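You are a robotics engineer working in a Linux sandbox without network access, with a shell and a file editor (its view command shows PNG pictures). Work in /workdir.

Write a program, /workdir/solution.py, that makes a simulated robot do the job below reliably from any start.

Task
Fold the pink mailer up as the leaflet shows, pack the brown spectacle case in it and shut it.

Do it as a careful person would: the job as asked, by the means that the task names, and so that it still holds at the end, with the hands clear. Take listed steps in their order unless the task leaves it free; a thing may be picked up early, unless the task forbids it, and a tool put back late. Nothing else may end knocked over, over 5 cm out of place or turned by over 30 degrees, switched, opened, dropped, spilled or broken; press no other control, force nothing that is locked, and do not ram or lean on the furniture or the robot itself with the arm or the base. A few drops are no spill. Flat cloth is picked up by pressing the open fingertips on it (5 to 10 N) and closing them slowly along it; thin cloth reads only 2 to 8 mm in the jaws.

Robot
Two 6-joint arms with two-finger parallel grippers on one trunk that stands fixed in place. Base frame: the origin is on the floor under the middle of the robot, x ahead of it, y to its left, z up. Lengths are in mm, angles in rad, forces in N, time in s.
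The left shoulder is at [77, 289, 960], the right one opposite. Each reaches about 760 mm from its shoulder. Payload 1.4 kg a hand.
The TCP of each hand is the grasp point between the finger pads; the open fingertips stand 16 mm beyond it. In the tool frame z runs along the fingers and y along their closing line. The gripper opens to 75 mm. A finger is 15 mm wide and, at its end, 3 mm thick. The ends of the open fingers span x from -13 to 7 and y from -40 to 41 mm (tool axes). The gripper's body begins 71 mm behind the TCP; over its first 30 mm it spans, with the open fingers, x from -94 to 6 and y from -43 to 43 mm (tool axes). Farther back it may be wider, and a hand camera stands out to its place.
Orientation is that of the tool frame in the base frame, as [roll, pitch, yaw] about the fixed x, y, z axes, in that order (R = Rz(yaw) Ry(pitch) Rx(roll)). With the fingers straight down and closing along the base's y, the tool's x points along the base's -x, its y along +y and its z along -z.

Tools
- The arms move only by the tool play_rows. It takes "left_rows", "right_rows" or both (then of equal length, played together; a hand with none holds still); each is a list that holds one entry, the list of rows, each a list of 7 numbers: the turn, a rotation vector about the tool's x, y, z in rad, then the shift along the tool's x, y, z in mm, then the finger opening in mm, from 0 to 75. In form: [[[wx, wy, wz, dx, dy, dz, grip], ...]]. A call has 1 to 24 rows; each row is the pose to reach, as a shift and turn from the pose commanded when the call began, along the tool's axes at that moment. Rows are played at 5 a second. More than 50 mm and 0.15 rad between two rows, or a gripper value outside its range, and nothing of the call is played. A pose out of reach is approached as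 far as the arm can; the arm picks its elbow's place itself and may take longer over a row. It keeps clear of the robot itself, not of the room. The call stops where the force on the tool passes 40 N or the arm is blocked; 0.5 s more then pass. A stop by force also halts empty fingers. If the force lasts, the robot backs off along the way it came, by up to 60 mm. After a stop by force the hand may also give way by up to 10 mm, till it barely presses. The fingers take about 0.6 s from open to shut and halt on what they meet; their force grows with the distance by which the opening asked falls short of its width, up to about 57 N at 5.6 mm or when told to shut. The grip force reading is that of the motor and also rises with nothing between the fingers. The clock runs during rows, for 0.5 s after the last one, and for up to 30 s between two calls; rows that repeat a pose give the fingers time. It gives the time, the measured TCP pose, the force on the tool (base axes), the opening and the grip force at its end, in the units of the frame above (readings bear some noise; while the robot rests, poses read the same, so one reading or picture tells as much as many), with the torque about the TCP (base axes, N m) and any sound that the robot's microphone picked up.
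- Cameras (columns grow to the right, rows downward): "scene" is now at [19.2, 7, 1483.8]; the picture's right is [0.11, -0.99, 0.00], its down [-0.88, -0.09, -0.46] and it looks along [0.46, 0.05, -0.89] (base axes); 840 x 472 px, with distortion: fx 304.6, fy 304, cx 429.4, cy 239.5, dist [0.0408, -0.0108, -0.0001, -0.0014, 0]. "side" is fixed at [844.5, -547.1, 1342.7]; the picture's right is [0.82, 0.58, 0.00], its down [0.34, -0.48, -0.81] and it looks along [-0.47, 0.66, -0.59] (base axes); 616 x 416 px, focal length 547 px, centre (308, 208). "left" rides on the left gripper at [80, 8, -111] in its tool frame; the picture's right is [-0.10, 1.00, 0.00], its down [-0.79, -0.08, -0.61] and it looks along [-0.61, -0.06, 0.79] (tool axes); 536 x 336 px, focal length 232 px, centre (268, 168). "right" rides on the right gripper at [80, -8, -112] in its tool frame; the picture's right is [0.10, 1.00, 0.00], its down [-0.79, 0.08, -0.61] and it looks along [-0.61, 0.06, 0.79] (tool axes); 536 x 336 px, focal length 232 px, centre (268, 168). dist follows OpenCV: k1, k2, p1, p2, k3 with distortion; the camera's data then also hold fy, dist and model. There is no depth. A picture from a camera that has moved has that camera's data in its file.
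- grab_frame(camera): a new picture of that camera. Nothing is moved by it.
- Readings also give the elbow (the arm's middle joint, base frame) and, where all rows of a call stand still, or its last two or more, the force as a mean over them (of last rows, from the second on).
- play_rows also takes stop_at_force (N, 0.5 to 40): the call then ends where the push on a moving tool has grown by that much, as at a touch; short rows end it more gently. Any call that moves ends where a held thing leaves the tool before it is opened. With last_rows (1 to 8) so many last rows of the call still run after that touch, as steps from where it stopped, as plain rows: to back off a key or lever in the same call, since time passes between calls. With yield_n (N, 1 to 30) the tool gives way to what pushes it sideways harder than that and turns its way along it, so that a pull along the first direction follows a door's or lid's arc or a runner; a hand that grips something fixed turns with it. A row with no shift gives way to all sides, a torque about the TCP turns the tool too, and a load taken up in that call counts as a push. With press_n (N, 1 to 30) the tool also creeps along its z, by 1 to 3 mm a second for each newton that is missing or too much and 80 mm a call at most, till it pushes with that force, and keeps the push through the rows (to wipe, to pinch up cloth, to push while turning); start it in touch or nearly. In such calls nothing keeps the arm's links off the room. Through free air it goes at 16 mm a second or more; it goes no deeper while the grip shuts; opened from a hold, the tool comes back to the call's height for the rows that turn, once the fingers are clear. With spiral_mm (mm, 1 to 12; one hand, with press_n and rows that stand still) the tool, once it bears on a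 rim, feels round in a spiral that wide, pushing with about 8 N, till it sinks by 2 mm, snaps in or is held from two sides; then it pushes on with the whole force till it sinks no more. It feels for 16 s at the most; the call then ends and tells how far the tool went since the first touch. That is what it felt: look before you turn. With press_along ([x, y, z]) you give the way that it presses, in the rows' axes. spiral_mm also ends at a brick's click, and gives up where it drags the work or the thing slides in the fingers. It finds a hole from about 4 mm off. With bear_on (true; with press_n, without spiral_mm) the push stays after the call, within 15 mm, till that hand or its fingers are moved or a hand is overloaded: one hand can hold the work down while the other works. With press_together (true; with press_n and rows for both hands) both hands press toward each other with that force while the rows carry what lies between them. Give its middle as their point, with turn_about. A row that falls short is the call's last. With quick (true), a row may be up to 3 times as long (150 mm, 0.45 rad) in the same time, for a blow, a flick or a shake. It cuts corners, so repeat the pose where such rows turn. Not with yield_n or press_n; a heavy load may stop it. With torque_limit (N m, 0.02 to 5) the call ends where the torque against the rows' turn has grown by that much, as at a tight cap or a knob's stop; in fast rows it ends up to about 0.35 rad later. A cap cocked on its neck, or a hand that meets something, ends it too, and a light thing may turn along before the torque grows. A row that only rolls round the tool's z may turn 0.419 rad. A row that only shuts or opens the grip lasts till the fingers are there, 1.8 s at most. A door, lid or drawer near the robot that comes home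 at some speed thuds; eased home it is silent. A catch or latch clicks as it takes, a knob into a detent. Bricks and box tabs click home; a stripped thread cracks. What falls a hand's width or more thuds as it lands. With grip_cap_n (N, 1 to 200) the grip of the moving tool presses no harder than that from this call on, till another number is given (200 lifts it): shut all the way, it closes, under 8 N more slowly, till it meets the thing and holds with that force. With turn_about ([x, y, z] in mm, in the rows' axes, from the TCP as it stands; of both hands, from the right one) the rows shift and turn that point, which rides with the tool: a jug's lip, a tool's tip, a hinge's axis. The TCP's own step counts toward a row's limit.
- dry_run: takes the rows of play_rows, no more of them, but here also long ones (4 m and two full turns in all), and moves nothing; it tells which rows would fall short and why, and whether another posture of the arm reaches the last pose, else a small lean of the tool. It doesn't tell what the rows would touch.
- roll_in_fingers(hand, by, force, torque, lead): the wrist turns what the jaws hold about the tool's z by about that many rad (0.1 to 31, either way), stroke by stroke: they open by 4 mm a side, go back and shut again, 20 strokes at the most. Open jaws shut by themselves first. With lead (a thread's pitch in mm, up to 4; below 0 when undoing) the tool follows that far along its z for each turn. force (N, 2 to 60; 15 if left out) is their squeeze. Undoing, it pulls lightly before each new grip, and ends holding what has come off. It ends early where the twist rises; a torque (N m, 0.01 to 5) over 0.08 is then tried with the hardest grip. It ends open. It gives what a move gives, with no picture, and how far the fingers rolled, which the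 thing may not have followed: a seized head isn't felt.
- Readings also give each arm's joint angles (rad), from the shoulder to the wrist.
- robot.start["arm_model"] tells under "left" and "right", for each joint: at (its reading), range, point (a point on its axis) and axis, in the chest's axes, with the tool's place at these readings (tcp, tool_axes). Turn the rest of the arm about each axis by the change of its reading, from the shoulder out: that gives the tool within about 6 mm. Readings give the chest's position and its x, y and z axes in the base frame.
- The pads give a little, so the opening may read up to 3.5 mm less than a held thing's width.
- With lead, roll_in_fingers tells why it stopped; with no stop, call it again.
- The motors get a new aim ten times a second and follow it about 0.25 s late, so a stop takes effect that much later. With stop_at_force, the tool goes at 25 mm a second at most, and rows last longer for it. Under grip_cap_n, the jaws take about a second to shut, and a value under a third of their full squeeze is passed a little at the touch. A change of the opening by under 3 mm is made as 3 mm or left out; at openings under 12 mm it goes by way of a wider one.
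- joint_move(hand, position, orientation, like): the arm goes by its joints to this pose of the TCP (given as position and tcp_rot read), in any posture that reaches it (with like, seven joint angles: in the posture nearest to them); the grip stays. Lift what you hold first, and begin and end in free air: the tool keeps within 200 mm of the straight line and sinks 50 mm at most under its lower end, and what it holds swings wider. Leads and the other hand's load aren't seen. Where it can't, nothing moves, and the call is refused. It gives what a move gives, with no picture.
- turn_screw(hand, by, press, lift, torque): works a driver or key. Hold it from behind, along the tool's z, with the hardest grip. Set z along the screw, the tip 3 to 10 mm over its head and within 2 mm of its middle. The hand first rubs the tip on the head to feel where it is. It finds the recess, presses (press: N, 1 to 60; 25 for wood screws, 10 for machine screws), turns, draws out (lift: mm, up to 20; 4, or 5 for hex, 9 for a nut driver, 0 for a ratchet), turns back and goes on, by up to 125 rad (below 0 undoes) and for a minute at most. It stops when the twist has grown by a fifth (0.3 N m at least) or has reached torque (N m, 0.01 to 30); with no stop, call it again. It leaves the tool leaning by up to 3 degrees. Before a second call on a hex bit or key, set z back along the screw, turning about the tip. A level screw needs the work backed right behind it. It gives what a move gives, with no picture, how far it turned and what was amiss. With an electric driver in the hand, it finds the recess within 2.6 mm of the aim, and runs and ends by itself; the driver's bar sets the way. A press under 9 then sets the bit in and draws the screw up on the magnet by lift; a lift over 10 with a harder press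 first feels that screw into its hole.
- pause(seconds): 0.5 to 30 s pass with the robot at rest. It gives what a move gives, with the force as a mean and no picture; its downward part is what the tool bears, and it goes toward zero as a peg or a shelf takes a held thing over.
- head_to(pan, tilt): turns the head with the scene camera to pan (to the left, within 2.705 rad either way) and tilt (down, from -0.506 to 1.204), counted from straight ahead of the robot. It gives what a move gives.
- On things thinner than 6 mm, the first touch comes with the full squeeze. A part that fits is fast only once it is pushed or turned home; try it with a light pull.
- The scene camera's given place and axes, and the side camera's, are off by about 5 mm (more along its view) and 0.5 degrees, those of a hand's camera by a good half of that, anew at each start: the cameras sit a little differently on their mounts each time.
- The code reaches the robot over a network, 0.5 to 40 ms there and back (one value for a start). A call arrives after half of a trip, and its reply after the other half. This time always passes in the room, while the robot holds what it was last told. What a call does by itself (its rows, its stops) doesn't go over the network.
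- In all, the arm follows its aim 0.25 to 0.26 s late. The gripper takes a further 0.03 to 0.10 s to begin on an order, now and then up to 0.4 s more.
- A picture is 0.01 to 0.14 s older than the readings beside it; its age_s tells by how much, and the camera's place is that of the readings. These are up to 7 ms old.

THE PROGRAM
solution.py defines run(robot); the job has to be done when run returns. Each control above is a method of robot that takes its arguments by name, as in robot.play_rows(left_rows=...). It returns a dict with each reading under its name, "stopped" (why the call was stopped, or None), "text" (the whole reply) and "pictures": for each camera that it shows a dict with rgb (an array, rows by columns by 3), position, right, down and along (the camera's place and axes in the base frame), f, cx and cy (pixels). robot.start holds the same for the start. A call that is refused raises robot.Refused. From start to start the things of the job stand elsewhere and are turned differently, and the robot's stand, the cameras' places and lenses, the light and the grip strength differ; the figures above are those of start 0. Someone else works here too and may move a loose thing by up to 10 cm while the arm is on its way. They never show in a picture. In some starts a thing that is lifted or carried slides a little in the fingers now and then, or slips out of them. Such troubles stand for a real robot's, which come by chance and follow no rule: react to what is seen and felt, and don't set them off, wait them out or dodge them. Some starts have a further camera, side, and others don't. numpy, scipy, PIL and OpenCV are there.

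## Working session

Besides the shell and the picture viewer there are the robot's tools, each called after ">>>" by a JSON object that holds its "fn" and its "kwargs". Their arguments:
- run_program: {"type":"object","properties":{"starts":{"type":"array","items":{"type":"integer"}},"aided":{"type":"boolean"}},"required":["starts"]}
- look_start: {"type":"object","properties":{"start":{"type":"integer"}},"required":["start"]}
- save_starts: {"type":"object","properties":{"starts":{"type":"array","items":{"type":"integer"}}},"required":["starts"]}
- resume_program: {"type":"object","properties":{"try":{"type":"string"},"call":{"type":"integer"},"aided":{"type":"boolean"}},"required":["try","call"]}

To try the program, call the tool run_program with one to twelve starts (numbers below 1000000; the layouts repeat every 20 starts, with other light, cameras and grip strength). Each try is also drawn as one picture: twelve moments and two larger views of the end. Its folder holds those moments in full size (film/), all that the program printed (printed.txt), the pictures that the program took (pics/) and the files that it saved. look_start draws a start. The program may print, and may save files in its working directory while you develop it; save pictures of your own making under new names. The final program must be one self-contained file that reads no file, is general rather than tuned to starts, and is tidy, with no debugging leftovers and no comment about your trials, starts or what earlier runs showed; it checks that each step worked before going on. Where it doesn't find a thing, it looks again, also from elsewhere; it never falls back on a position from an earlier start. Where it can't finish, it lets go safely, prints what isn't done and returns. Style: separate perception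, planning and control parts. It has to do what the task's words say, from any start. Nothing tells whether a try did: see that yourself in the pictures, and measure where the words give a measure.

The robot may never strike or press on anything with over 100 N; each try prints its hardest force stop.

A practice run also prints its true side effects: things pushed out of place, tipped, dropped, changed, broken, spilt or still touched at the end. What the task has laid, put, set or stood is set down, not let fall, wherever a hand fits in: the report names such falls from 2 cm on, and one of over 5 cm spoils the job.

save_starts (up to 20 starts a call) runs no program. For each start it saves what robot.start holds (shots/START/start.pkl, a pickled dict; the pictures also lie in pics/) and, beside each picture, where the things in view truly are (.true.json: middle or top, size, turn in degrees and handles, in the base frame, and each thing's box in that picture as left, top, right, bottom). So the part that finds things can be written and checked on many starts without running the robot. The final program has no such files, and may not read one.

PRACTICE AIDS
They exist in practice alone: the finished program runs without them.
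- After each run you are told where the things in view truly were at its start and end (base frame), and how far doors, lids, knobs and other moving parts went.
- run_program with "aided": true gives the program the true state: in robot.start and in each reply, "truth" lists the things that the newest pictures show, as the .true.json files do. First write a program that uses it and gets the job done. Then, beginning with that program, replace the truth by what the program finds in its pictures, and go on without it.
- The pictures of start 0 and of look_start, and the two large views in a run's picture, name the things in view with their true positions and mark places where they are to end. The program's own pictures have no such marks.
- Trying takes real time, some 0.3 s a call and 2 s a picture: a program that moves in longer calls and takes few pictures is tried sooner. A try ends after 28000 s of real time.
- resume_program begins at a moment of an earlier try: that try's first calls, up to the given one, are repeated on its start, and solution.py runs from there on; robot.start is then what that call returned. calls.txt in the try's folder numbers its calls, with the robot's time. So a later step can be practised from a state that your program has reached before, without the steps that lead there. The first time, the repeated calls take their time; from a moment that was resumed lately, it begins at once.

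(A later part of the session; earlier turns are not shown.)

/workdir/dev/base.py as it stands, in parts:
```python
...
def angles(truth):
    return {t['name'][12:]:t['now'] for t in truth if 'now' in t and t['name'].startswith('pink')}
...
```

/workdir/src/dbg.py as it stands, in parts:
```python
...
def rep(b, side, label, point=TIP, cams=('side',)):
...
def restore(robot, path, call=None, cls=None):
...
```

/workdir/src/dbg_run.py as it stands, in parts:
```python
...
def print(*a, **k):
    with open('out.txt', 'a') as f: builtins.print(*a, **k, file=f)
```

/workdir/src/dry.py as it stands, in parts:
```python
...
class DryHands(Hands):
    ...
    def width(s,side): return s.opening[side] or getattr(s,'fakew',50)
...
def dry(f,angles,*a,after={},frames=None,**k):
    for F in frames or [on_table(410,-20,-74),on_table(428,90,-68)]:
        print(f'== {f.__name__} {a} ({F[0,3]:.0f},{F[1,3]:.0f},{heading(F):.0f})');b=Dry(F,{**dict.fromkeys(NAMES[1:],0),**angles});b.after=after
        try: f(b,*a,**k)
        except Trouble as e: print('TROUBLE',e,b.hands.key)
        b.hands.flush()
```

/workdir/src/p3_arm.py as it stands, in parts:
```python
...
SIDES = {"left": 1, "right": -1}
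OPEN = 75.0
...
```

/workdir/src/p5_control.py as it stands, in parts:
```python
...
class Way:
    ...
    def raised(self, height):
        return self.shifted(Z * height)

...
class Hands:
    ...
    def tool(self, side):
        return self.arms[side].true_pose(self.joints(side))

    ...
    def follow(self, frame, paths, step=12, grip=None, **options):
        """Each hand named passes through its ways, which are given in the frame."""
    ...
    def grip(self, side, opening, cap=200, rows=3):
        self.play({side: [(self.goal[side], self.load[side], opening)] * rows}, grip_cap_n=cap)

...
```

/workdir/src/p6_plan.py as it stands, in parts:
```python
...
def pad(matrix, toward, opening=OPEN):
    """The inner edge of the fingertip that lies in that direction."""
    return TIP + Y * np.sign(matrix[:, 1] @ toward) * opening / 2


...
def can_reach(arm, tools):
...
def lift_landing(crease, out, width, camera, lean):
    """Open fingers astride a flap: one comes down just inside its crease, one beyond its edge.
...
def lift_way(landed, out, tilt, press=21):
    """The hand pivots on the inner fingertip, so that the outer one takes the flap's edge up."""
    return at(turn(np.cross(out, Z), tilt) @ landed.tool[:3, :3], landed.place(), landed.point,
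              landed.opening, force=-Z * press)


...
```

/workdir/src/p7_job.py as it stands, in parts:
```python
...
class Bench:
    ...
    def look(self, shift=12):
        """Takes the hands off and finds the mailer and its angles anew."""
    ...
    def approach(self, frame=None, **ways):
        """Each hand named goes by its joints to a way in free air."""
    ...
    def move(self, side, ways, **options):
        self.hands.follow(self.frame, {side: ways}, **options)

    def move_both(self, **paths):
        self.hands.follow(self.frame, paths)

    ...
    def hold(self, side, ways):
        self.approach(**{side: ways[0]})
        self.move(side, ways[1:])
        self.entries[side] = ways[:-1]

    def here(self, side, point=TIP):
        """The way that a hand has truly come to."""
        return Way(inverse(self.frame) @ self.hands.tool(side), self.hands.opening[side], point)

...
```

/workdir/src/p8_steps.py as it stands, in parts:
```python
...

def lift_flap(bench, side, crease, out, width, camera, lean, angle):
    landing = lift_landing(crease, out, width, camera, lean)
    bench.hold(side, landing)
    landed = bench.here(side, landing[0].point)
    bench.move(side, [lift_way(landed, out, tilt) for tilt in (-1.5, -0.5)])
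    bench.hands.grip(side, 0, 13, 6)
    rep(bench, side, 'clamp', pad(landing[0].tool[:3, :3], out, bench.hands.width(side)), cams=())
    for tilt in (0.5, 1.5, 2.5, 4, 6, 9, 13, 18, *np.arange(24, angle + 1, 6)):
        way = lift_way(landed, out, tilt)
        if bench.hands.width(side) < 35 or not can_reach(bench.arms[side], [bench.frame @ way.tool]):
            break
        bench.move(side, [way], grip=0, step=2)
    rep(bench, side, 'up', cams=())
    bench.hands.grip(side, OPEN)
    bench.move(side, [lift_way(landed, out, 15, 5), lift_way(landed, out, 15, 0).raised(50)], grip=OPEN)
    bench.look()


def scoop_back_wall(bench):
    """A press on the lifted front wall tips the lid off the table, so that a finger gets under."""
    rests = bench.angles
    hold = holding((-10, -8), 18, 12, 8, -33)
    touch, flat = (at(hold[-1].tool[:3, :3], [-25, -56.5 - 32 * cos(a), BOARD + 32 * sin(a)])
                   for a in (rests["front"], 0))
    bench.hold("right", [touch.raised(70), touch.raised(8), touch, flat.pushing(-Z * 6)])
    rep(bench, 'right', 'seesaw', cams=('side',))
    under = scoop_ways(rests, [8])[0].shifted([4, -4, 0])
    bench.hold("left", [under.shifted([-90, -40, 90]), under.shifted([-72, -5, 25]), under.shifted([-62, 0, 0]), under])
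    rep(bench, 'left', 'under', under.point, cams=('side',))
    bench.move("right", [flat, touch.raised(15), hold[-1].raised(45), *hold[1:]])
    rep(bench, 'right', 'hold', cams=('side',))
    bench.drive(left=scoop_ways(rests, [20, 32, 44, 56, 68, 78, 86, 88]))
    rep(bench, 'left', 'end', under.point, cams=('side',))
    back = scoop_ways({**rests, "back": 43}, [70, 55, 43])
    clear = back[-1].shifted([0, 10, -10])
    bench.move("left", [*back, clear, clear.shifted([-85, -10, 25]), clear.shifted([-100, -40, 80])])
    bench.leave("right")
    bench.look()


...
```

View /workdir/start0/pics/000_side.png

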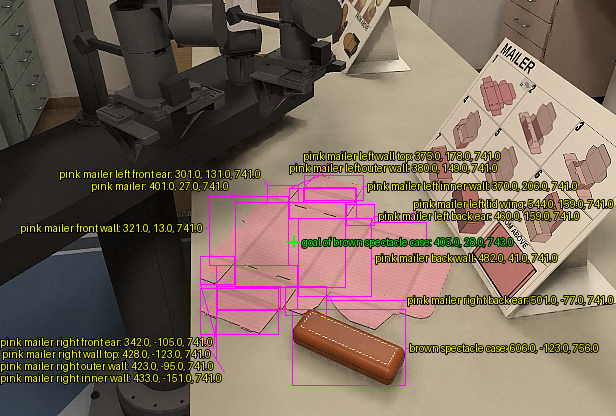

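```bash
cd /workdir; for s in 0 1 2 6 7; do echo == $s; cat runs/049_start$s/out.txt | cut -c1-200 | head -70; done
```

```text
== 0
calibrated [8, 8] 1.19
work [425. -20.]
case [ 619. -110.] 7 goal [ 630. -279.] [606.0, -123.0, 756.0] -175.0 0
case [ 632. -289.] -6 goal [ 630. -279.] [620.0, -304.0, 756.0] 171.0 0
LOOK1 call 78 t117 at 426,-12,-71 moved [ 1. -0. -2.] vs [-0.  1. -1.] 0.93 
clamp   l t132 tip [ -47. -114.   -1.] err [-3. -1. -1.] rot 1 f [ 0.  0. 21.] w65/11N box [ 0. -1. -1.] 
up      l t147 tip [-44. -60.   7.] err [ -0.  16. -13.] rot 3 f [ 2.  3. 18.] w23/0N box [ 0. -1. -4.] front=5
LOOK2 call 100 t153 at 421,-13,-71 moved [ 0. -1. -5.] vs [-0.  1. -1.] 0.93 front=5
clamp   l t169 tip [ -47. -114.   -2.] err [-4. -2. -1.] rot 1 f [-0.  0. 21.] w65/11N box [ 0. -2. -1.] front=5
up      l t185 tip [-45. -74.  17.] err [ -2.  -3. -10.] rot 1 f [ 0. -3. 19.] w47/10N box [ 0. -1.  1.] front=44
LOOK3 call 124 t191 at 422,-12,-71 moved [-0. -1.  1.] vs [-0.  1. -1.] 0.93 front=16
clamp   l t207 tip [-216.   -5.   -2.] err [-4. -2. -1.] rot 2 f [ 1.  0. 21.] w69/8N box [-1. -3.  1.] front=16
up      l t227 tip [-171.   -3.   19.] err [ -5.  -1. -10.] rot 1 f [-4. -0. 18.] w44/13N box [0. 1. 2.] LI=48 front=16
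LOOK4 call 149 t233 at 423,-15,-70 moved [ 0.  3. -0.] vs [ 0.  0. -1.] 0.92 LI=19 front=16
clamp   r t250 tip [207.  -8.  -5.] err [-0. -1.  0.] rot 1 f [ 0. -0. 20.] w68/13N box [-0.  1.  1.] LI=19 front=16
up      r t268 tip [168.  -6.  17.] err [ 6.  0. -9.] rot 0 f [ 4.  0. 18.] w45/8N box [-0. -1.  1.] LI=19 RI=50 front=16
LOOK5 call 174 t275 at 422,-10,-71 moved [-1. -5.  1.] vs [ 0.  1. -1.] 0.92 LI=19 RI=20 front=16
seesaw  r t285 tip [-25. -94.   2.] err [-0. -5. -1.] rot 1 f [ 1. -2. 10.] w0/43N box [ 1. -0. -2.] LI=19 RI=20 front=12
under   l t292 tip [-78. 123.   9.] err [-0. -1. -1.] rot 0 f [-1. -1.  2.] w75/0N box [ 1. -0. -2.] LI=19 RI=20 front=12
hold    r t296 tip [ -8. -13.  -2.] err [ 2. -5. -4.] rot 1 f [ 0. -3. 22.] w0/42N box [1. 0. 1.] LI=19 RI=20 LW=12 front=14 back=13 lid=2
  l [-87. 118.  11.] err [ -5.  -6. -14.] F1+2 box [1. 0. 1.] LW=14 back=15 lid=3
  l [-87. 111.  26.] err [ -5.  -7. -12.] F1+4 box [1. 0. 1.] LW=12 back=30
  l [-86. 100.  40.] err [ -4.  -9. -10.] F2+4 box [1. 0. 1.] LW=9 back=47
  l [-86.  83.  51.] err [ -4. -14.  -9.] F2+2 box [1. 0. 1.] LW=7 back=66
  l [-85.  69.  56.] err [ -3. -16. -11.] F3+0 box [1. 0. 1.] back=81
  l [-87.  64.  58.] err [ -5.  -9. -13.] F3-1 box [1. 0. 1.] back=87
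  l [-88.  60.  60.] err [ -6.  -3. -13.] F3-2 box [1. 0. 1.] back=91
  l [-88.  59.  60.] err [ -6.  -2. -12.] F3-2 box [1. 0. 1.] back=92
end     l t305 tip [-88.  59.  60.] err [ -6.  -2. -12.] rot 3 f [ 1.  4. -4.] w75/0N box [1. 0. 1.] LI=19 RI=20 LW=6 front=14 back=92 lid=3
LOOK6 call 199 t318 at 420,-10,-70 moved [ 1. -0. -1.] vs [ 0. -1. -2.] 0.92 LI=19 RI=20 front=14 back=43
  l [-86. 118.  29.] err [ -9.   3. -11.] F1+2 box [-2.  3.  5.] LW=3 back=53
  l [-85. 100.  40.] err [ -8.  -6. -11.] F0+3 box [-3.  3.  6.] LW=5 back=64
  l [-83.  87.  49.] err [-6. -9. -9.] F1+3 box [-4.  5.  8.] LBE=3 LW=1 back=72 lid=0
  l [-84.  80.  57.] err [-7. -5. -8.] F2+2 box [-4.  5.  8.] LBE=6 LW=-6 back=76 lid=-1
  l [-83.  74.  59.] err [-8.  2. -7.] F3+3 box [-4.  5.  8.] LBE=2 LW=-15 back=82 lid=-2
  l [-73.  37.  64.] err [  1. -22.  -1.] F4-2 box [-3.  5.  7.] LO=0 LBE=1 LW=-1 back=119 lid=2
  l [-70.  41.  64.] err [ 2. -7.  3.] F5-3 box [-3.  5.  7.] back=116
  l [-70.  39.  53.] err [-0.  0. -2.] F5-3 box [-3.  5.  8.] back=122
  l [-71.  33.  44.] err [-3.  1. -5.] F6-4 box [-3.  5.  8.] LBE=0 back=132
  l [-71.  34.  40.] err [-3.  7. -6.] F7-3 box [-3.  5.  8.] LBE=-1 back=134
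  l [-71.  34.  38.] err [-3. 11. -5.] F8-2 box [-3.  5.  8.] LBE=-2 back=136
  l [-70.  34.  34.] err [-2. 14. -6.] F8-1 box [-3.  5.  8.] LBE=-6 back=138
aside   l t353 tip [-75.  22.  24.] err [ -7.   3. -16.] rot 5 f [1. 1. 1.] w0/43N box [ 10.  28. -29.] LI=19 RI=20 front=14 back=77
  l [-87.   5.   8.] err [-19. -10. -27.] F8-6 box [ 13.  29. -33.] back=76
  l [-72.  25.  20.] err [ -4.  14. -10.] F8-6 box [ 13.  29. -33.] 
  l [-69.  23.  18.] err [-1. 14. -7.] F8-6 box [ 13.  29. -34.] 
  l [-70.  21.  15.] err [-2. 14. -6.] F8-7 box [ 14.  30. -36.] 
  l [-72.  18.  10.] err [-4. 13. -8.] F9-7 box [ 14.  31. -37.] 
  l [-71.  18.  10.] err [-3. 13. -8.] F9-8 box [ 14.  31. -37.] 
end     l t358 tip [-71.  18.  10.] err [-3. 13. -8.] rot 3 f [-1. -2.  1.] w0/43N box [ 14.  31. -37.] LI=19 RI=20 front=13 back=76
in      l t364 tip [-83.  17.  11.] err [-15.  -4. -29.] rot 6 f [-1.  0.  1.] w0/43N box [ 14.  31. -37.] LI=19 RI=20 front=14 back=76
LOOK7 call 232 t377 at 388,-57,-57 moved [ 14.  33. -46.] vs [-0. -1. -1.] 0.82 LI=19 RI=20 front=14 back=75
TROUBLE the right hand can't reach its place
== 1
calibrated [8, 8] 0.65
work [425.  85.]
case [731. -29.] 51 goal [ 630. -174.] [722.0, -31.0, 756.0] -129.0 0
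case [731. -28.] 51 goal [ 630. -174.] [722.0, -31.0, 756.0] -129.0 0
  !! t112 ['stopped in row 3 (right hand): the force on the tool passed its limit at 49 N (the readings are from after the stop); the commanded pose is now the measured one']
TROUBLE stopped in row 3 (right hand): the force on the tool passed its limit at 49 N (the readings are from after the stop); the commanded pose is now the measured one
LOOK1 call 85 t137 at 435,85,-69 moved [ 0.  3. -2.] vs [ 0.  1. -0.] 0.91 
clamp   l t154 tip [ -46. -115.   -1.] err [-3. -4. -1.] rot 3 f [-0. -0. 22.] w66/10N box [-0. -1. -2.] 
up      l t165 tip [-44. -63.   5.] err [-1. 13. -9.] rot 2 f [-0.  4. 16.] w21/0N box [-0. -0. -5.] 
LOOK2 call 105 t172 at 431,83,-69 moved [ 0.  0. -5.] vs [0. 1. 0.] 0.91 
clamp   l t189 tip [ -45. -114.   -0.] err [-2. -3. -0.] rot 2 f [-1. -0. 21.] w67/10N box [-0. -1. -2.] 
up      l t200 tip [-45. -65.   6.] err [-1. 11. -8.] rot 2 f [-1.  1. 17.] w30/0N box [-0. -1. -4.] 
LOOK3 call 125 t207 at 427,81,-68 moved [ 0.  0. -4.] vs [1. 1. 0.] 0.90 
clamp   l t223 tip [ -46. -114.   -0.] err [-2. -2. -0.] rot 2 f [-0. -0. 22.] w66/11N box [-1. -1. -1.] 
up      l t235 tip [-45. -60.   3.] err [ -1.  17. -10.] rot 3 f [ 0.  3. 15.] w8/0N box [-1. -1. -7.] 
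LOOK4 call 145 t242 at 420,79,-68 moved [ 0. -0. -7.] vs [-0.  1.  1.] 0.89 
clamp   l t259 tip [ -48. -115.   -1.] err [-4. -3. -1.] rot 2 f [-1.  0. 21.] w66/9N box [ 0. -0. -2.] 
up      l t270 tip [-45. -66.   5.] err [-1. 11. -8.] rot 3 f [-1.  2. 18.] w25/0N box [ 0. -1. -5.] 
LOOK5 call 165 t277 at 416,77,-68 moved [ 0.  0. -5.] vs [0. 1. 1.] 0.89 
clamp   l t294 tip [-214.   -5.   -2.] err [-3. -3. -0.] rot 2 f [ 1. -1. 24.] w68/10N box [-0. -3. -1.] 
up      l t313 tip [-174.   -4.   19.] err [ -9.  -2. -11.] rot 2 f [-4. -0. 16.] w44/9N box [-0. -2. -0.] LI=50
LOOK6 call 190 t320 at 416,77,-68 moved [ 0.  0. -0.] vs [0. 1. 0.] 0.88 LI=20
clamp   r t336 tip [209.  -5.  -3.] err [-0. -1. -0.] rot 1 f [ 1. -2. 23.] w67/11N box [-0.  0. -1.] LI=20
up      r t354 tip [170.  -6.  18.] err [  6.  -2. -10.] rot 1 f [ 3. -1. 19.] w45/8N box [-0. -1. -0.] LI=20 RI=50
LOOK7 call 215 t361 at 415,80,-68 moved [-0. -3.  0.] vs [1. 0. 1.] 0.88 LI=20 RI=20
seesaw  r t369 tip [-24. -90.   1.] err [ 1. -2. -1.] rot 1 f [-0. -0.  8.] w0/44N box [-1. -0. -1.] LI=20 RI=20
under   l t376 tip [-78. 124.   9.] err [ 0.  0. -1.] rot 0 f [-1. -3.  2.] w75/0N box [-1. -0. -1.] LI=20 RI=20
hold    r t381 tip [ -6. -16.  -3.] err [ 4. -8. -5.] rot 2 f [ 0. -2. 21.] w0/44N box [-1. -0. -1.] LI=20 RI=20
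  l [-80. 123.  26.] err [ 2. -2.  2.] F1-1 box [-1. -0. -1.] 
  l [-79. 114.  38.] err [ 3. -3.  0.] F1-1 box [-1. -0. -1.] 
  l [-80. 105.  50.] err [ 2. -4.  0.] F2-2 box [-1. -0. -1.] 
  l [-81.  93.  59.] err [ 1. -4. -1.] F2-2 box [-1. -0. -1.] 
  l [-81.  81.  65.] err [ 1. -4. -2.] F3-3 box [-1. -0. -1.] 
  l [-81.  70.  70.] err [ 1. -2. -1.] F3-3 box [-1. -0. -1.] 
  l [-82.  61.  71.] err [-0. -2. -1.] F3-3 box [-1. -0. -1.] 
  l [-83.  59.  72.] err [-1. -1. -1.] F3-3 box [-1. -0. -1.] 
end     l t390 tip [-83.  59.  72.] err [-1. -1. -1.] rot 0 f [ 0.  2. -3.] w75/0N box [-1. -0. -1.] LI=20 RI=20
LOOK8 call 240 t402 at 416,80,-68 moved [0. 0. 0.] vs [ 1. -0.  0.] 0.87 LI=20 RI=20
  l [-82. 146.   1.] err [-5. 21. 10.] F1+1 box [-10.  11.   5.] 
  l [-77. 126.  12.] err [-0.  1.  2.] F1+0 box [-10.  11.   5.] LBE=1
  l [-75. 117.  32.] err [ 2. -2.  2.] F1-0 box [-10.  11.   5.] 
  l [-75. 103.  48.] err [ 2. -6.  1.] F2-1 box [-10.  10.   5.] 
  l [-76.  87.  61.] err [ 1. -6.  1.] F3-2 box [-10.  10.   5.] 
  l [-76.  71.  67.] err [ 0. -2.  0.] F3-3 box [-10.  10.   5.] 
  l [-72.  49.  63.] err [ 1. -6. -0.] F4-4 box [-10.  10.   5.] 
  l [-73.  33.  47.] err [-4. -5. -8.] F5-5 box [-10.  10.   5.] 
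  l [-73.  34.  38.] err [ -4.   1. -12.] F6-6 box [-10.  10.   5.] 
  l [-73.  35.  33.] err [ -5.   8. -13.] F7-6 box [-10.  10.   5.] 
  l [-74.  36.  28.] err [ -6.  13. -15.] F8-6 box [-10.  10.   5.] 
  l [-74.  34.  24.] err [ -6.  15. -16.] F8-6 box [-10.  10.   5.] 
aside   l t438 tip [-74.  34.  24.] err [ -6.  14. -16.] rot 5 f [ 0.  1. -0.] w0/45N box [ -2. 159.  -1.] LI=20 lid=3 RI=20
  l [-87.   4.   5.] err [-19. -11. -30.] F8-7 box [ -2. 159.  -1.] lid=0
  l [-73.  23.  20.] err [ -5.  12. -10.] F8-7 box [ -2. 159.  -1.] lid=3
  l [-68.  27.  21.] err [-0. 18. -4.] F8-6 box [ -2. 159.  -1.] 
  l [-69.  21.  16.] err [-1. 15. -5.] F8-6 box [ -2. 159.  -1.] 
  l [-70.  19.  12.] err [-2. 13. -6.] F9-7 box [ -2. 159.  -1.] 
  l [-70.  17.  10.] err [-2. 12. -7.] F9-8 box [ -2. 159.  -1.] 
end     l t443 tip [-70.  17.  10.] err [-2. 12. -7.] rot 3 f [-2. -2.  1.] w0/45N box [ -2. 159.  -1.] LI=20 lid=3 RI=20
in      l t449 tip [-80.  22.  15.] err [-12.   2. -26.] rot 6 f [-1. -1.  0.] w0/44N box [ -5. 123.  -0.] LI=15 RI=20
LOOK9 call 273 t462 at 460,-37,-72 moved [ -4. 125.  -3.] vs [ 0. -0.  0.] 0.88 LI=15 RI=20
  r [  61. -107.    1.] err [-1.  1.  1.] F3+0 box [-0.  0. -0.] 
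  r [  61. -109.   11.] err [-1. -2. -2.] F3+1 box [-0.  0. -0.] front=8
  r [ 61. -81.  40.] err [-1. 21. 15.] F3-2 box [-0.  0. -0.] front=-0
  r [ 60. -84.  43.] err [-2. 11.  8.] F3-3 box [-0.  0. -0.] 
  r [ 61. -77.  48.] err [-1.  8.  4.] F4-3 box [-0.  0. -0.] 
  r [ 64. -58.  46.] err [ 2. 12.  9.] F5-5 box [-0.  0. -0.] 
  r [ 63. -60.  38.] err [ 1.  0. -2.] F6-5 box [-0.  0. -0.] 
  r [ 65. -49.  39.] err [ 3.  2. -1.] F7-6 box [-0.  0. -0.] 
  r [ 65. -43.  33.] err [ 3. -1. -4.] F8-6 box [-0.  0. -0.] 
  r [ 67. -34.  24.] err [ 5. -1. -8.] F9-7 box [-0.  0. -0.] 
== 2
calibrated [7, 6] 0.96
work [425. -20.]
case [ 573. -139.] 119 goal [ 630. -279.] [575.0, -129.0, 756.0] -60.0 0
case [ 631. -278.] -68 goal [ 630. -279.] [637.0, -266.0, 756.0] -68.0 0
LOOK1 call 78 t123 at 413,-1,-56 moved [1. 1. 1.] vs [-0.  0.  1.] 0.93 
LOOK2 call 98 t146 at 426,-16,-67 moved [-1. -4.  0.] vs [-1.  1.  1.] 0.95 
clamp   l t161 tip [ -44. -113.    1.] err [-3. -1. -1.] rot 2 f [-1. -2. 22.] w66/12N box [ 1. -0. -2.] 
up      l t173 tip [-43. -58.   7.] err [ -1.  18. -12.] rot 3 f [-0.  4. 18.] w17/0N box [ 1. -1. -6.] 
LOOK3 call 119 t180 at 422,-17,-67 moved [ 0. -1. -5.] vs [-0.  1.  0.] 0.94 
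clamp   l t195 tip [ -46. -112.    1.] err [-3. -0. -1.] rot 1 f [-1.  0. 21.] w67/8N box [ 0. -0. -2.] 
up      l t208 tip [-44. -60.   8.] err [ -1.  16. -10.] rot 3 f [-0.  3. 17.] w24/0N box [ 0. -1. -4.] 
LOOK4 call 140 t215 at 418,-18,-67 moved [ 0. -1. -3.] vs [-0.  1.  1.] 0.93 
clamp   l t231 tip [ -45. -113.    1.] err [-2. -1. -0.] rot 1 f [-0. -0. 22.] w67/10N box [ 0. -0. -2.] 
up      l t244 tip [-44. -57.   6.] err [ -1.  18. -13.] rot 3 f [-2.  3. 18.] w14/0N box [ 0. -1. -5.] 
LOOK5 call 161 t252 at 414,-19,-67 moved [ 0. -1. -5.] vs [-0.  1.  0.] 0.93 
clamp   l t268 tip [ -44. -113.    1.] err [-2. -1. -1.] rot 1 f [-0. -0. 22.] w67/10N box [ 0. -1. -3.] 
up      l t280 tip [-44. -59.   8.] err [ -2.  17. -11.] rot 3 f [-1.  4. 16.] w20/0N box [ 0. -1. -5.] 
LOOK6 call 182 t287 at 410,-21,-67 moved [ 0. -0. -4.] vs [-0.  1.  1.] 0.93 
clamp   l t304 tip [-216.   -3.   -1.] err [-7. -1. -0.] rot 3 f [ 0. -0. 21.] w63/8N box [ 0. -6. -1.] 
up      l t322 tip [-174.   -4.   19.] err [-4. -2. -8.] rot 1 f [-3.  0. 18.] w49/10N box [ 0. -5. -1.] LT=2 LI=44
LOOK7 call 206 t329 at 409,-20,-67 moved [ 0. -1. -0.] vs [-1.  0.  0.] 0.90 LI=18
clamp   r t345 tip [208.  -5.  -5.] err [ 3. -1. -1.] rot 2 f [ 1.  1. 18.] w64/11N box [ 1.  1. -1.] LI=18
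up      r t365 tip [169.  -3.  16.] err [  6.   1. -10.] rot 1 f [ 3.  1. 15.] w44/12N box [-0. -1.  0.] LI=18 RI=48
LOOK8 call 231 t373 at 408,-16,-68 moved [-1. -4.  0.] vs [0. 1. 0.] 0.91 LI=18 RI=20
seesaw  r t384 tip [-25. -91.   2.] err [-0. -3. -1.] rot 0 f [ 1. -3. 11.] w0/38N box [ 1. -1. -0.] LI=18 RI=20
under   l t391 tip [-77. 124.  10.] err [1. 0. 0.] rot 0 f [-1. -1.  1.] w75/0N box [ 1. -1. -0.] LI=18 RI=20
hold    r t395 tip [ -9. -18.  -3.] err [  1. -10.  -5.] rot 3 f [ 1. -6. 25.] w0/38N box [ 1. -1. -0.] LI=18 RI=20
  l [-80. 125.  27.] err [2. 1. 2.] F1-0 box [ 1. -1. -0.] 
  l [-80. 116.  40.] err [ 2. -2.  2.] F1-1 box [ 1. -1. -0.] 
  l [-80. 106.  51.] err [ 2. -3.  1.] F2-2 box [ 1. -1. -0.] 
  l [-81.  95.  59.] err [ 1. -3. -1.] F2-2 box [ 1. -1. -0.] 
  l [-82.  80.  66.] err [ 0. -4. -1.] F3-3 box [ 1. -1. -0.] 
  l [-82.  71.  71.] err [-0. -2. -0.] F3-3 box [ 1. -1. -0.] 
  l [-82.  62.  72.] err [-0. -1. -1.] F3-3 box [ 1. -1. -0.] 
  l [-82.  61.  74.] err [0. 1. 1.] F3-3 box [ 1. -1. -0.] 
end     l t404 tip [-82.  61.  74.] err [0. 1. 1.] rot 0 f [ 0.  1. -1.] w75/0N box [ 1. -1. -0.] LI=18 RI=20
LOOK9 call 256 t418 at 408,-16,-68 moved [ 0.  0. -0.] vs [-1.  1.  0.] 0.90 LI=18 RI=20
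  l [-78. 147.  -1.] err [-1. 22.  9.] F1+1 box [-10.  12.   6.] 
  l [-75. 127.  13.] err [2. 1. 2.] F1+0 box [-10.  12.   6.] LBE=1
  l [-74. 119.  33.] err [ 3. -1.  3.] F1-1 box [-10.  12.   6.] 
  l [-75. 105.  50.] err [ 2. -4.  2.] F2-2 box [-10.  12.   7.] 
  l [-75.  90.  64.] err [ 2. -3.  3.] F3-2 box [-10.  12.   7.] 
  l [-75.  71.  67.] err [ 1. -3.  0.] F3-3 box [-10.  12.   7.] 
  l [-73.  48.  62.] err [ 0. -6. -1.] F4-4 box [-10.  12.   7.] 
  l [-72.  36.  47.] err [-2. -2. -8.] F5-5 box [-10.  12.   7.] 
  l [-73.  34.  37.] err [ -5.   2. -12.] F6-6 box [-10.  12.   7.] 
  l [-73.  36.  33.] err [ -5.   9. -13.] F7-6 box [-10.  12.   7.] 
  l [-73.  36.  28.] err [ -5.  14. -14.] F8-6 box [-10.  12.   7.] 
  l [-75.  34.  24.] err [ -7.  14. -17.] F8-6 box [-10.  12.   7.] 
aside   l t456 tip [-75.  34.  23.] err [ -7.  14. -17.] rot 5 f [1. 2. 0.] w0/41N box [ -6. 162.   3.] LI=18 RI=20
  l [-90.   7.   6.] err [-22.  -8. -30.] F8-6 box [ -6. 162.   3.] 
  l [-72.  27.  22.] err [-4. 16. -9.] F8-6 box [ -6. 162.   3.] 
  l [-72.  24.  17.] err [-4. 16. -8.] F8-6 box [ -6. 162.   3.] 
  l [-72.  21.  13.] err [-4. 15. -8.] F8-7 box [ -6. 162.   3.] 
  l [-71.  20.  11.] err [-3. 15. -7.] F9-7 box [ -6. 162.   3.] 
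  l [-71.  20.  11.] err [-3. 15. -7.] F9-8 box [ -6. 162.   3.] 
end     l t461 tip [-71.  20.  11.] err [-3. 15. -7.] rot 3 f [-0. -0.  1.] w0/42N box [ -6. 162.   3.] LI=18 RI=20
in      l t467 tip [-87.  19.  13.] err [-19.  -1. -28.] rot 6 f [0. 2. 1.] w0/42N box [ -9. 115.  -1.] LI=18 RI=20
LOOK10 call 291 t482 at 445,-127,-78 moved [-10. 117.  -8.] vs [ 0.  1. -1.] 0.91 LI=19 RI=20
TROUBLE the right hand can't reach its place
== 6
calibrated [8, 6] 0.84
work [425.  90.]
case [633.  86.] -32 goal [ 630. -169.] [625.0, 82.0, 756.0] -34.0 0
case [633.  86.] -32 goal [ 630. -169.] [625.0, 82.0, 756.0] -34.0 0
case [634.  86.] -32 goal [ 630. -169.] [625.0, 83.0, 756.0] -34.0 0
case [636.  86.] -32 goal [ 630. -169.] [626.0, 83.0, 756.0] -34.0 0
TROUBLE the case won't slide to its place
LOOK1 call 125 t206 at 424,103,-65 moved [ 1.  1. -0.] vs [-0.  0. -0.] 0.85 
LOOK2 call 145 t230 at 426,95,-68 moved [1. 2. 2.] vs [ 0.  0. -0.] 0.84 
clamp   l t246 tip [ -43. -113.   -1.] err [-2. -2. -0.] rot 1 f [-1. -0. 22.] w63/10N box [ 1. -1. -2.] 
up      l t258 tip [-42. -65.   6.] err [-0. 14. -7.] rot 2 f [-1.  1. 17.] w23/0N box [ 1. -1. -4.] 
LOOK3 call 165 t265 at 422,93,-67 moved [ 0. -0. -5.] vs [-0.  1. -1.] 0.81 
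clamp   l t281 tip [ -45. -113.   -1.] err [-3. -2. -1.] rot 2 f [-1.  0. 21.] w64/8N box [ 0. -0. -1.] 
up      l t292 tip [-43. -64.   5.] err [-1. 14. -8.] rot 3 f [-0.  3. 15.] w21/0N box [ 0. -1. -4.] 
LOOK4 call 185 t299 at 417,91,-67 moved [ 0.  0. -5.] vs [ 0.  1. -0.] 0.83 
clamp   l t315 tip [ -46. -112.   -1.] err [-3. -1. -1.] rot 2 f [-2. -0. 21.] w63/11N box [-0. -0. -1.] 
up      l t327 tip [-43. -62.   5.] err [-1. 16. -9.] rot 3 f [ 1.  4. 16.] w14/0N box [ 1. -0. -4.] 
LOOK5 call 205 t334 at 413,90,-66 moved [ 1. -0. -4.] vs [-0.  0. -0.] 0.83 
clamp   l t350 tip [ -45. -113.   -0.] err [-2. -1. -0.] rot 1 f [-1. -1. 23.] w63/12N box [ 0.  0. -2.] 
up      l t362 tip [-43. -60.   3.] err [  0.  18. -10.] rot 3 f [ 1.  6. 15.] w0/10N box [ 1.  0. -8.] 
LOOK6 call 225 t369 at 406,87,-66 moved [ 1. -0. -8.] vs [ 0.  0. -1.] 0.82 
  !! t379 ["left hand out of reach, approached as far as the arm can: row 2 (row 2: the arm would meet the robot's body; short by 6.0 mm and 0.017 rad)"]
TROUBLE a hand fell short of its place
== 7
calibrated [8, 8] 0.77
work [425. -20.]
case [ 654. -163.] -75 goal [ 630. -279.] [655.0, -174.0, 756.0] -77.0 0
case [ 635. -277.] -82 goal [ 630. -279.] [635.0, -287.0, 756.0] -85.0 0
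LOOK1 call 78 t121 at 435,-26,-57 moved [ 0. -2.  0.] vs [-0.  0.  0.] 0.95 
LOOK2 call 98 t144 at 428,-21,-68 moved [ 1.  1. -0.] vs [-0. -0.  1.] 0.95 
clamp   l t159 tip [ -46. -117.   -2.] err [-3. -3. -1.] rot 2 f [ 0.  0. 22.] w69/13N box [ 0. -1. -1.] 
up      l t171 tip [-45. -67.   4.] err [-2. 12. -8.] rot 2 f [ 0.  5. 17.] w30/0N box [ 0. -1. -4.] 
LOOK3 call 118 t177 at 423,-21,-68 moved [ 0. -2. -5.] vs [-0. -0.  0.] 0.95 
clamp   l t193 tip [ -46. -117.   -3.] err [-3. -3. -2.] rot 2 f [ 1. -0. 21.] w68/13N box [ 0. -0. -1.] 
up      l t205 tip [-45. -63.   4.] err [ -2.  14. -12.] rot 3 f [ 1.  4. 17.] w18/0N box [ 0. -1. -6.] 
LOOK4 call 139 t211 at 417,-21,-68 moved [ 0. -2. -6.] vs [-0.  0.  0.] 0.94 
clamp   l t226 tip [ -46. -117.   -2.] err [-3. -3. -1.] rot 2 f [-1.  1. 21.] w69/12N box [ 0. -1. -1.] 
up      l t239 tip [-45. -62.   3.] err [ -2.  16. -10.] rot 2 f [ 0.  4. 17.] w12/0N box [ 0. -1. -8.] 
LOOK5 call 159 t245 at 409,-23,-67 moved [ 0. -2. -8.] vs [ 0.  0. -0.] 0.94 
clamp   l t260 tip [ -46. -116.   -2.] err [-3. -2. -0.] rot 1 f [ 1.  1. 17.] w69/10N box [-0. -0. -1.] 
up      l t274 tip [-46. -63.   5.] err [ -3.  14. -11.] rot 2 f [ 0.  2. 16.] w23/0N box [-0. -1. -5.] front=2
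LOOK6 call 180 t280 at 403,-23,-67 moved [ 0. -2. -5.] vs [ 0.  1. -0.] 0.93 front=2
  !! t290 ["left hand out of reach, approached as far as the arm can: row 2 (row 2: the arm would meet the robot's body; short by 11.0 mm and 0.035 rad)"]
TROUBLE a hand fell short of its place
```

```bash
cd /workdir/src; cat > x_b.py <<'EOF'
def lift2(bench, side, crease, out, width, camera, lean, angle, cap, tilts):
    landing = lift_landing(crease, out, width, camera, lean)
    bench.hold(side, landing)
    landed = bench.here(side, landing[0].point)
    bench.move(side, [lift_way(landed, out, tilt) for tilt in (-1.5, -0.5)])
    bench.hands.grip(side, 0, cap, 6)
    rep(bench, side, 'clamp', pad(landing[0].tool[:3, :3], out, bench.hands.width(side)), cams=())
    for tilt in tilts:
        bench.move(side, [lift_way(landed, out, tilt)], grip=0, step=4)
        rep(bench, side, f't{tilt}', pad(landing[0].tool[:3, :3], out, bench.hands.width(side)), cams=())
        if bench.hands.width(side) < 35: break
    bench.hands.grip(side, OPEN)
    bench.move(side, [lift_way(landed, out, 15, 5), lift_way(landed, out, 15, 0).raised(50)], grip=OPEN)
    bench.look()
def run(robot):
    b = bench = restore(robot, '/workdir/runs/049_start1/s01.pkl')
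    try:
        for cap, tilts in ((13, (20, 32, 42)), (20, (20, 32, 42)), (28, (20, 32, 42))):
            print('cap', cap)
            lift2(b, 'left', (-40, -56.5), -Y, 51.5, 180, 20, 42, cap, tilts)
            if b.angles['front'] > 14: break
    except Trouble as e: print('TROUBLE', e)
EOF
./mk x_b.py
```

```text
(no output)
```

>>> {"fn": "resume_program", "kwargs": {"try": "049_start1", "call": 85, "aided": true}}

```text
start 1: the program ran to its end; ended at 215 s after 41 calls; force stops 1, the hardest at 49 N; side effects: none; picture: runs/050_start1/film.png
truly, at the start (base frame, mm): pink mailer middle [473.0, 84.0, 741.0], turned -68.0 degrees; brown spectacle case middle [722.0, -31.0, 756.0], turned -129.0 degrees; pink mailer inside top [477.0, 85.0, 743.0], turned -68.0 degrees; pink mailer left front ear middle [354.0, 165.0, 741.0], turned to -0.0 degrees (shut 90.0, open 0.0); pink mailer left outer wall middle [428.0, 199.0, 741.0], turned to -0.0 degrees (shut 90.0, open 0.0); pink mailer left wall top middle [417.0, 226.0, 741.0], turned to 0.0 degrees (shut 90.0, open 0.0); pink mailer left inner wall middle [407.0, 252.0, 741.0], turned to 0.0 degrees (shut 90.0, open 0.0); pink mailer front wall middle [397.0, 54.0, 741.0], turned to 0.0 degrees (shut 90.0, open 0.0); pink mailer left back ear middle [505.0, 225.0, 741.0], turned to 0.0 degrees (shut 90.0, open 0.0); pink mailer right front ear middle [442.0, -57.0, 741.0], turned to -0.0 degrees (shut 90.0, open 0.0); pink mailer back wall middle [550.0, 114.0, 741.0], turned to -0.0 degrees (shut 90.0, open 0.0); pink mailer left lid wing middle [587.0, 242.0, 741.0], turned to 0.0 degrees (shut 90.0, open 0.0); pink mailer right outer wall middle [519.0, -31.0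, 741.0], turned to -0.0 degrees (shut 90.0, open 0.0); pink mailer right wall top middle [529.0, -58.0, 741.0], turned to 0.0 degrees (shut 90.0, open 0.0); pink mailer right inner wall middle [540.0, -85.0, 741.0], turned to 0.0 degrees (shut 90.0, open 0.0); pink mailer lid middle [624.0, 144.0, 741.0], turned to -0.0 degrees (shut 90.0, open 0.0)
truly, at the end (base frame, mm): pink mailer middle [429.0, 87.0, 742.0], turned -72.0 degrees; brown spectacle case middle [722.0, -30.0, 756.0], turned -129.0 degrees; pink mailer inside top [433.0, 88.0, 743.0], turned -72.0 degrees; pink mailer right inner wall middle [485.0, -85.0, 742.0], turned to 0.0 degrees (shut 90.0, open 0.0); pink mailer right front ear middle [389.0, -51.0, 742.0], turned to 0.1 degrees (shut 90.0, open 0.0); pink mailer right wall top middle [476.0, -58.0, 742.0], turned to 0.0 degrees (shut 90.0, open 0.0); pink mailer right outer wall middle [467.0, -31.0, 742.0], turned to 0.1 degrees (shut 90.0, open 0.0); pink mailer left front ear middle [316.0, 176.0, 742.0], turned to 0.4 degrees (shut 90.0, open 0.0); pink mailer left wall top middle [382.0, 233.0, 742.0], turned to -0.0 degrees (shut 90.0, open 0.0); pink mailer left inner wall middle [373.0, 260.0, 742.0], turned to 0.0 degrees (shut 90.0, open 0.0); pink mailer left outer wall middle [391.0, 205.0, 742.0], turned to 0.2 degrees (shut 90.0, open 0.0); pink mailer right back ear middle [543.0, -2.0, 742.0], turned to 0.0 degrees (shut 90.0, open 0.0); pink mailer left back ear middle [469.0, 226.0, 742.0], turned to 0.0 degrees (shut 90.0, open 0.0); pink mailer front wall middle [351.0, 62.0, 742.0], turned to 2.0 degrees (shut 90.0, open 0.0); pink mailer back wall middle [507.0, 112.0, 742.0], turned to -0.5 degrees (shut 90.0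, open 0.0); pink mailer right lid wing middle [618.0, 37.0, 742.0], turned to 0.0 degrees (shut 90.0, open 0.0)
truly, parts that move: pink mailer left front ear turns from 90 (shut) to 0 (open) degrees: -0 at the start, -0 to 0.4 on the way, 0.4 at the end; pink mailer left outer wall turns from 90 (shut) to 0 (open) degrees: -0 at the start, -0 to 0.2 on the way, 0.2 at the end; pink mailer left wall top turns from 90 (shut) to 0 (open) degrees: 0 at the start, -0.1 to 0 on the way, -0 at the end; pink mailer left inner wall turns from 90 (shut) to 0 (open) degrees: 0 at the start, 0 to 0.1 on the way, 0 at the end; pink mailer front wall turns from 90 (shut) to 0 (open) degrees: 0 at the start, 0 to 5.1 on the way, 2 at the end; pink mailer left back ear turns from 90 (shut) to 0 (open) degrees: 0 at the start, 0 to 0 on the way, 0 at the end; pink mailer right front ear turns from 90 (shut) to 0 (open) degrees: -0 at the start, -0 to 0.1 on the way, 0.1 at the end; pink mailer back wall turns from 90 (shut) to 0 (open) degrees: -0 at the start, -0.6 to -0 on the way, -0.5 at the end
```

```bash
/workdir/last
```

```text
/workdir/runs/050_start1
cap 13
clamp   l t154 tip [ -46. -114.   -1.] err [-2. -2. -0.] rot 2 f [-1. -0. 21.] w69/8N box [-0. -1. -1.] 
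t20     l t155 tip [-45. -98.  19.] err [-2.  5. -5.] rot 2 f [ 0. -1. 20.] w58/0N box [-0. -1. -2.] 
t32     l t156 tip [-44. -75.  18.] err [ -1.  12. -12.] rot 3 f [ 0.  1. 16.] w34/0N box [-0. -1. -3.] 
LOOK2 call 99 t164 at 433,84,-69 moved [ 0. -0. -3.] vs [0. 0. 0.] 0.91 
cap 20
clamp   l t180 tip [ -46. -113.    0.] err [-4. -8.  0.] rot 3 f [-1. -2. 24.] w52/15N box [-0. -1. -1.] 
t20     l t182 tip [ -44. -101.   16.] err [-1. -5. -5.] rot 2 f [ 2.  1. 16.] w42/0N box [-0. -1. -2.] 
t32     l t183 tip [-44. -79.  11.] err [ -1.   2. -15.] rot 1 f [ 1. -1. 16.] w17/0N box [-0. -0. -5.] 
LOOK3 call 113 t190 at 432,84,-69 moved [-1. -0. -1.] vs [1. 2. 0.] 0.91 front=2
cap 28
clamp   l t206 tip [ -46. -111.    2.] err [ -3. -13.   1.] rot 4 f [-1. -2. 26.] w38/26N box [-1. -1.  1.] front=5
t20     l t207 tip [-45. -83.   5.] err [ -1.  -3. -11.] rot 1 f [ 1.  1. 15.] w6/0N box [-1. -1. -3.] 
LOOK4 call 126 t215 at 437,89,-72 moved [-2. -2.  6.] vs [0. 0. 1.] 0.91 front=2 lid=2
```

```bash
cd /workdir/src; python3 - <<'EOF'
import re
s=open('p8_steps.py').read()
a=s.index('def lift_flap'); b=s.index('def scoop_back_wall')
s=s[:a]+'''def lift_flap(bench, out, angle, **landings):
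    """The hands named pinch a flat flap against its crease and pivot, so that it keeps a set."""
    bench.approach(**{side: ways[0] for side, ways in landings.items()})
    bench.move_both(**{side: ways[1:] for side, ways in landings.items()})
    landed = {side: bench.here(side, ways[0].point) for side, ways in landings.items()}

    def pivot(*tilts, press=21, rise=0, **options):
        bench.hands.follow(bench.frame, {
            side: [lift_way(way, out, tilt, press).raised(rise) if rise else lift_way(way, out, tilt, press) for tilt in tilts]
            for side, way in landed.items()}, **options)

    pivot(-1.5, -0.5)
    pivot(*[-0.5] * 6, grip=0, grip_cap_n=13)
    for side in landed: rep(bench, side, 'clamp', pad(landed[side].tool[:3, :3], out, bench.hands.width(side)), cams=())
    for tilts in ((0.5, 1.5, 2.5, 4, 6), (9, 13, 18), (24, 30), (36,), (42,), (48,)):
        if (tilts[-1] > angle or min(map(bench.hands.width, landed)) < 35
                or not all(can_reach(bench.arms[side], [bench.frame @ lift_way(way, out, tilts[-1]).tool])
                           for side, way in landed.items())):
            break
        pivot(*tilts, grip=0, step=2)
        for side in landed: rep(bench, side, 'up', pad(landed[side].tool[:3, :3], out, bench.hands.width(side)), cams=())
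        tilt = tilts[-1]
    pivot(*[tilt] * 3, grip=OPEN, grip_cap_n=200)
    pivot(15, press=5, grip=OPEN)
    pivot(15, rise=50, grip=OPEN)
    bench.look()


def lift_front(bench):
    lift_flap(bench, -Y, 42, **{side: lift_landing((-72 * s, -56.5), -Y, 51.5, 90 + 90 * s, 24)
                                for side, s in SIDES.items()})


def lift_side(bench, side):
    s = -SIDES[side]
    lift_flap(bench, X * s, 48, **{side: lift_landing((149.5 * s, 0), X * s, 57, 270, 15)})


'''+s[b:]
open('p8_steps.py','w').write(s)
EOF
cat > /tmp/g1.py <<'EOF'
exec(open('/workdir/src/dry.py').read())
dry(lift_front,{})
dry(lift_side,{},'left')
dry(lift_side,{},'right')
EOF
python3 /tmp/g1.py
```

```text
== lift_front () (410,-20,-74)
  lift_flap:58 n14 llim=11@1 rlim=7@1 arms=10@11
  lift_flap:59 n11 arms=15@7
  pivot:63 n52 rlim=5@36 arms=15@14
  lift_flap:81 n9 llim=6@9 rlim=3@9 arms=16@1
== lift_front () (428,90,-68)
  lift_flap:58 n12 arms=14@11
  lift_flap:59 n11 arms=15@7
  pivot:63 n41 arms=14@25
  lift_flap:81 n9 llim=8@9 rlim=11@9
== lift_side ('left',) (410,-20,-74)
  lift_flap:58 n23 rlim=4@1 llim=10@12
  pivot:63 n60 llim=4@44
  lift_flap:81 n11 llim=6@11 rlim=3@11
== lift_side ('left',) (428,90,-68)
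  lift_flap:58 n23 rlim=10@13
  lift_flap:81 n13 llim=8@13 rlim=10@1
== lift_side ('right',) (410,-20,-74)
  lift_flap:58 n22 llim=6@1 rlim=9@15
  lift_flap:81 n14 llim=6@14 rlim=3@14
== lift_side ('right',) (428,90,-68)
  lift_flap:58 n18 llim=8@1
  lift_flap:81 n9 llim=8@9 rlim=11@9
```

```bash
cd /workdir/src; sed -i 's/lift_landing((-72 \* s, -56.5), -Y, 51.5, 90 + 90 \* s, 24)/lift_landing((-76 * s, -56.5), -Y, 51.5, 90 + 90 * s, 27)/' p8_steps.py; cat > x_b.py <<'EOF'
def run(robot):
    b = bench = restore(robot, '/workdir/runs/049_start1/s01.pkl')
    try:
        lift_front(b)
    except Trouble as e: print('TROUBLE', e)
EOF
./mk x_b.py; sed -i '/lift_side/d' /tmp/g1.py; python3 /tmp/g1.py
```

```text
== lift_front () (410,-20,-74)
  lift_flap:58 n14 llim=11@1 rlim=7@1 arms=18@11
  pivot:63 n52 rlim=6@36
  lift_flap:81 n11 llim=6@11 rlim=3@11
== lift_front () (428,90,-68)
  lift_flap:81 n10 llim=8@10 rlim=11@10
```

>>> {"fn": "resume_program", "kwargs": {"try": "049_start1", "call": 85, "aided": true}}

```text
start 1: the program ran to its end; ended at 164 s after 14 calls; force stops 0; side effects: none; picture: runs/051_start1/film.png
truly, at the start (base frame, mm): pink mailer middle [473.0, 84.0, 741.0], turned -68.0 degrees; brown spectacle case middle [722.0, -31.0, 756.0], turned -129.0 degrees; pink mailer inside top [477.0, 85.0, 743.0], turned -68.0 degrees; pink mailer left front ear middle [354.0, 165.0, 741.0], turned to -0.0 degrees (shut 90.0, open 0.0); pink mailer left outer wall middle [428.0, 199.0, 741.0], turned to -0.0 degrees (shut 90.0, open 0.0); pink mailer left wall top middle [417.0, 226.0, 741.0], turned to 0.0 degrees (shut 90.0, open 0.0); pink mailer left inner wall middle [407.0, 252.0, 741.0], turned to 0.0 degrees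 (shut 90.0, open 0.0); pink mailer front wall middle [397.0, 54.0, 741.0], turned to 0.0 degrees (shut 90.0, open 0.0); pink mailer left back ear middle [505.0, 225.0, 741.0], turned to 0.0 degrees (shut 90.0, open 0.0); pink mailer right front ear middle [442.0, -57.0, 741.0], turned to -0.0 degrees (shut 90.0, open 0.0); pink mailer back wall middle [550.0, 114.0, 741.0], turned to -0.0 degrees (shut 90.0, open 0.0); pink mailer left lid wing middle [587.0, 242.0, 741.0], turned to 0.0 degrees (shut 90.0, open 0.0); pink mailer right outer wall middle [519.0, -31.0, 741.0], turned to -0.0 degrees (shut 90.0, open 0.0); pink mailer right wall top middle [529.0, -58.0, 741.0], turned to 0.0 degrees (shut 90.0, open 0.0); pink mailer right inner wall middle [540.0, -85.0, 741.0], turned to 0.0 degrees (shut 90.0, open 0.0); pink mailer lid middle [624.0, 144.0, 741.0], turned to -0.0 degrees (shut 90.0, open 0.0)
truly, at the end (base frame, mm): pink mailer middle [427.0, 84.0, 741.0], turned -69.0 degrees; brown spectacle case middle [722.0, -30.0, 756.0], turned -129.0 degrees; pink mailer inside top [431.0, 85.0, 743.0], turned -69.0 degrees; pink mailer right front ear middle [394.0, -57.0, 743.0], turned to 0.0 degrees (shut 90.0, open 0.0); pink mailer right inner wall middle [491.0, -86.0, 742.0], turned to 0.0 degrees (shut 90.0, open 0.0); pink mailer right wall top middle [481.0, -59.0, 742.0], turned to 0.0 degrees (shut 90.0, open 0.0); pink mailer right outer wall middle [471.0, -32.0, 742.0], turned to 0.1 degrees (shut 90.0, open 0.0); pink mailer left wall top middle [373.0, 227.0, 742.0], turned to -0.0 degrees (shut 90.0, open 0.0); pink mailer left inner wall middle [363.0, 253.0, 742.0], turned to 0.0 degrees (shut 90.0, open 0.0); pink mailer left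 front ear middle [309.0, 167.0, 743.0], turned to 0.0 degrees (shut 90.0, open 0.0); pink mailer left outer wall middle [383.0, 200.0, 742.0], turned to 0.0 degrees (shut 90.0, open 0.0); pink mailer right back ear middle [545.0, 1.0, 742.0], turned to 0.0 degrees (shut 90.0, open 0.0); pink mailer left back ear middle [460.0, 224.0, 742.0], turned to 0.0 degrees (shut 90.0, open 0.0); pink mailer front wall middle [350.0, 55.0, 743.0], turned to 4.5 degrees (shut 90.0, open 0.0); pink mailer back wall middle [504.0, 113.0, 742.0], turned to 0.0 degrees (shut 90.0, open 0.0); pink mailer left lid wing middle [543.0, 240.0, 742.0], turned to 0.0 degrees (shut 90.0, open 0.0)
truly, parts that move: pink mailer left front ear turns from 90 (shut) to 0 (open) degrees: -0 at the start, -0 to -0 on the way, 0 at the end; pink mailer left outer wall turns from 90 (shut) to 0 (open) degrees: -0 at the start, -0 to -0 on the way, 0 at the end; pink mailer left wall top turns from 90 (shut) to 0 (open) degrees: 0 at the start, 0 to 0 on the way, -0 at the end; pink mailer left inner wall turns from 90 (shut) to 0 (open) degrees: 0 at the start, 0 to 0 on the way, 0 at the end; pink mailer front wall turns from 90 (shut) to 0 (open) degrees: 0 at the start, 0 to 20.2 on the way, 4.5 at the end; pink mailer left back ear turns from 90 (shut) to 0 (open) degrees: 0 at the start, 0 to 0 on the way, 0 at the end; pink mailer right front ear turns from 90 (shut) to 0 (open) degrees: -0 at the start, -0 to -0 on the way, 0 at the end; pink mailer back wall turns from 90 (shut) to 0 (open) degrees: -0 at the start, -0 to -0 on the way, 0 at the end
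```

```bash
/workdir/last
```

```text
/workdir/runs/051_start1
clamp   l t151 tip [ -84. -115.   -1.] err [-3. -2. -1.] rot 2 f [ 0. -1. 22.] w67/10N box [-0. -1. -1.] 
clamp   r t151 tip [  82. -115.   -6.] err [ 2. -1. -1.] rot 1 f [ 1. -2. 23.] w67/12N box [-0. -1. -1.] 
up      l t154 tip [ -83. -111.    6.] err [-2.  1. -2.] rot 1 f [-1. -0. 22.] w67/8N box [-0. -1. -1.] front=6
up      r t154 tip [  81. -111.    1.] err [ 2.  2. -2.] rot 1 f [-0. -3. 23.] w65/8N box [-0. -1. -1.] front=6
up      l t156 tip [ -82. -107.   19.] err [-1. -4. -1.] rot 1 f [ 1. -0. 20.] w54/6N box [-0. -1. -1.] front=20
up      r t156 tip [  80. -106.   16.] err [ 0.  3. -2.] rot 1 f [-0. -3. 22.] w62/9N box [-0. -1. -1.] front=20
LOOK2 call 99 t164 at 435,85,-69 moved [-0. -0. -1.] vs [0. 1. 0.] 0.92 front=4
```

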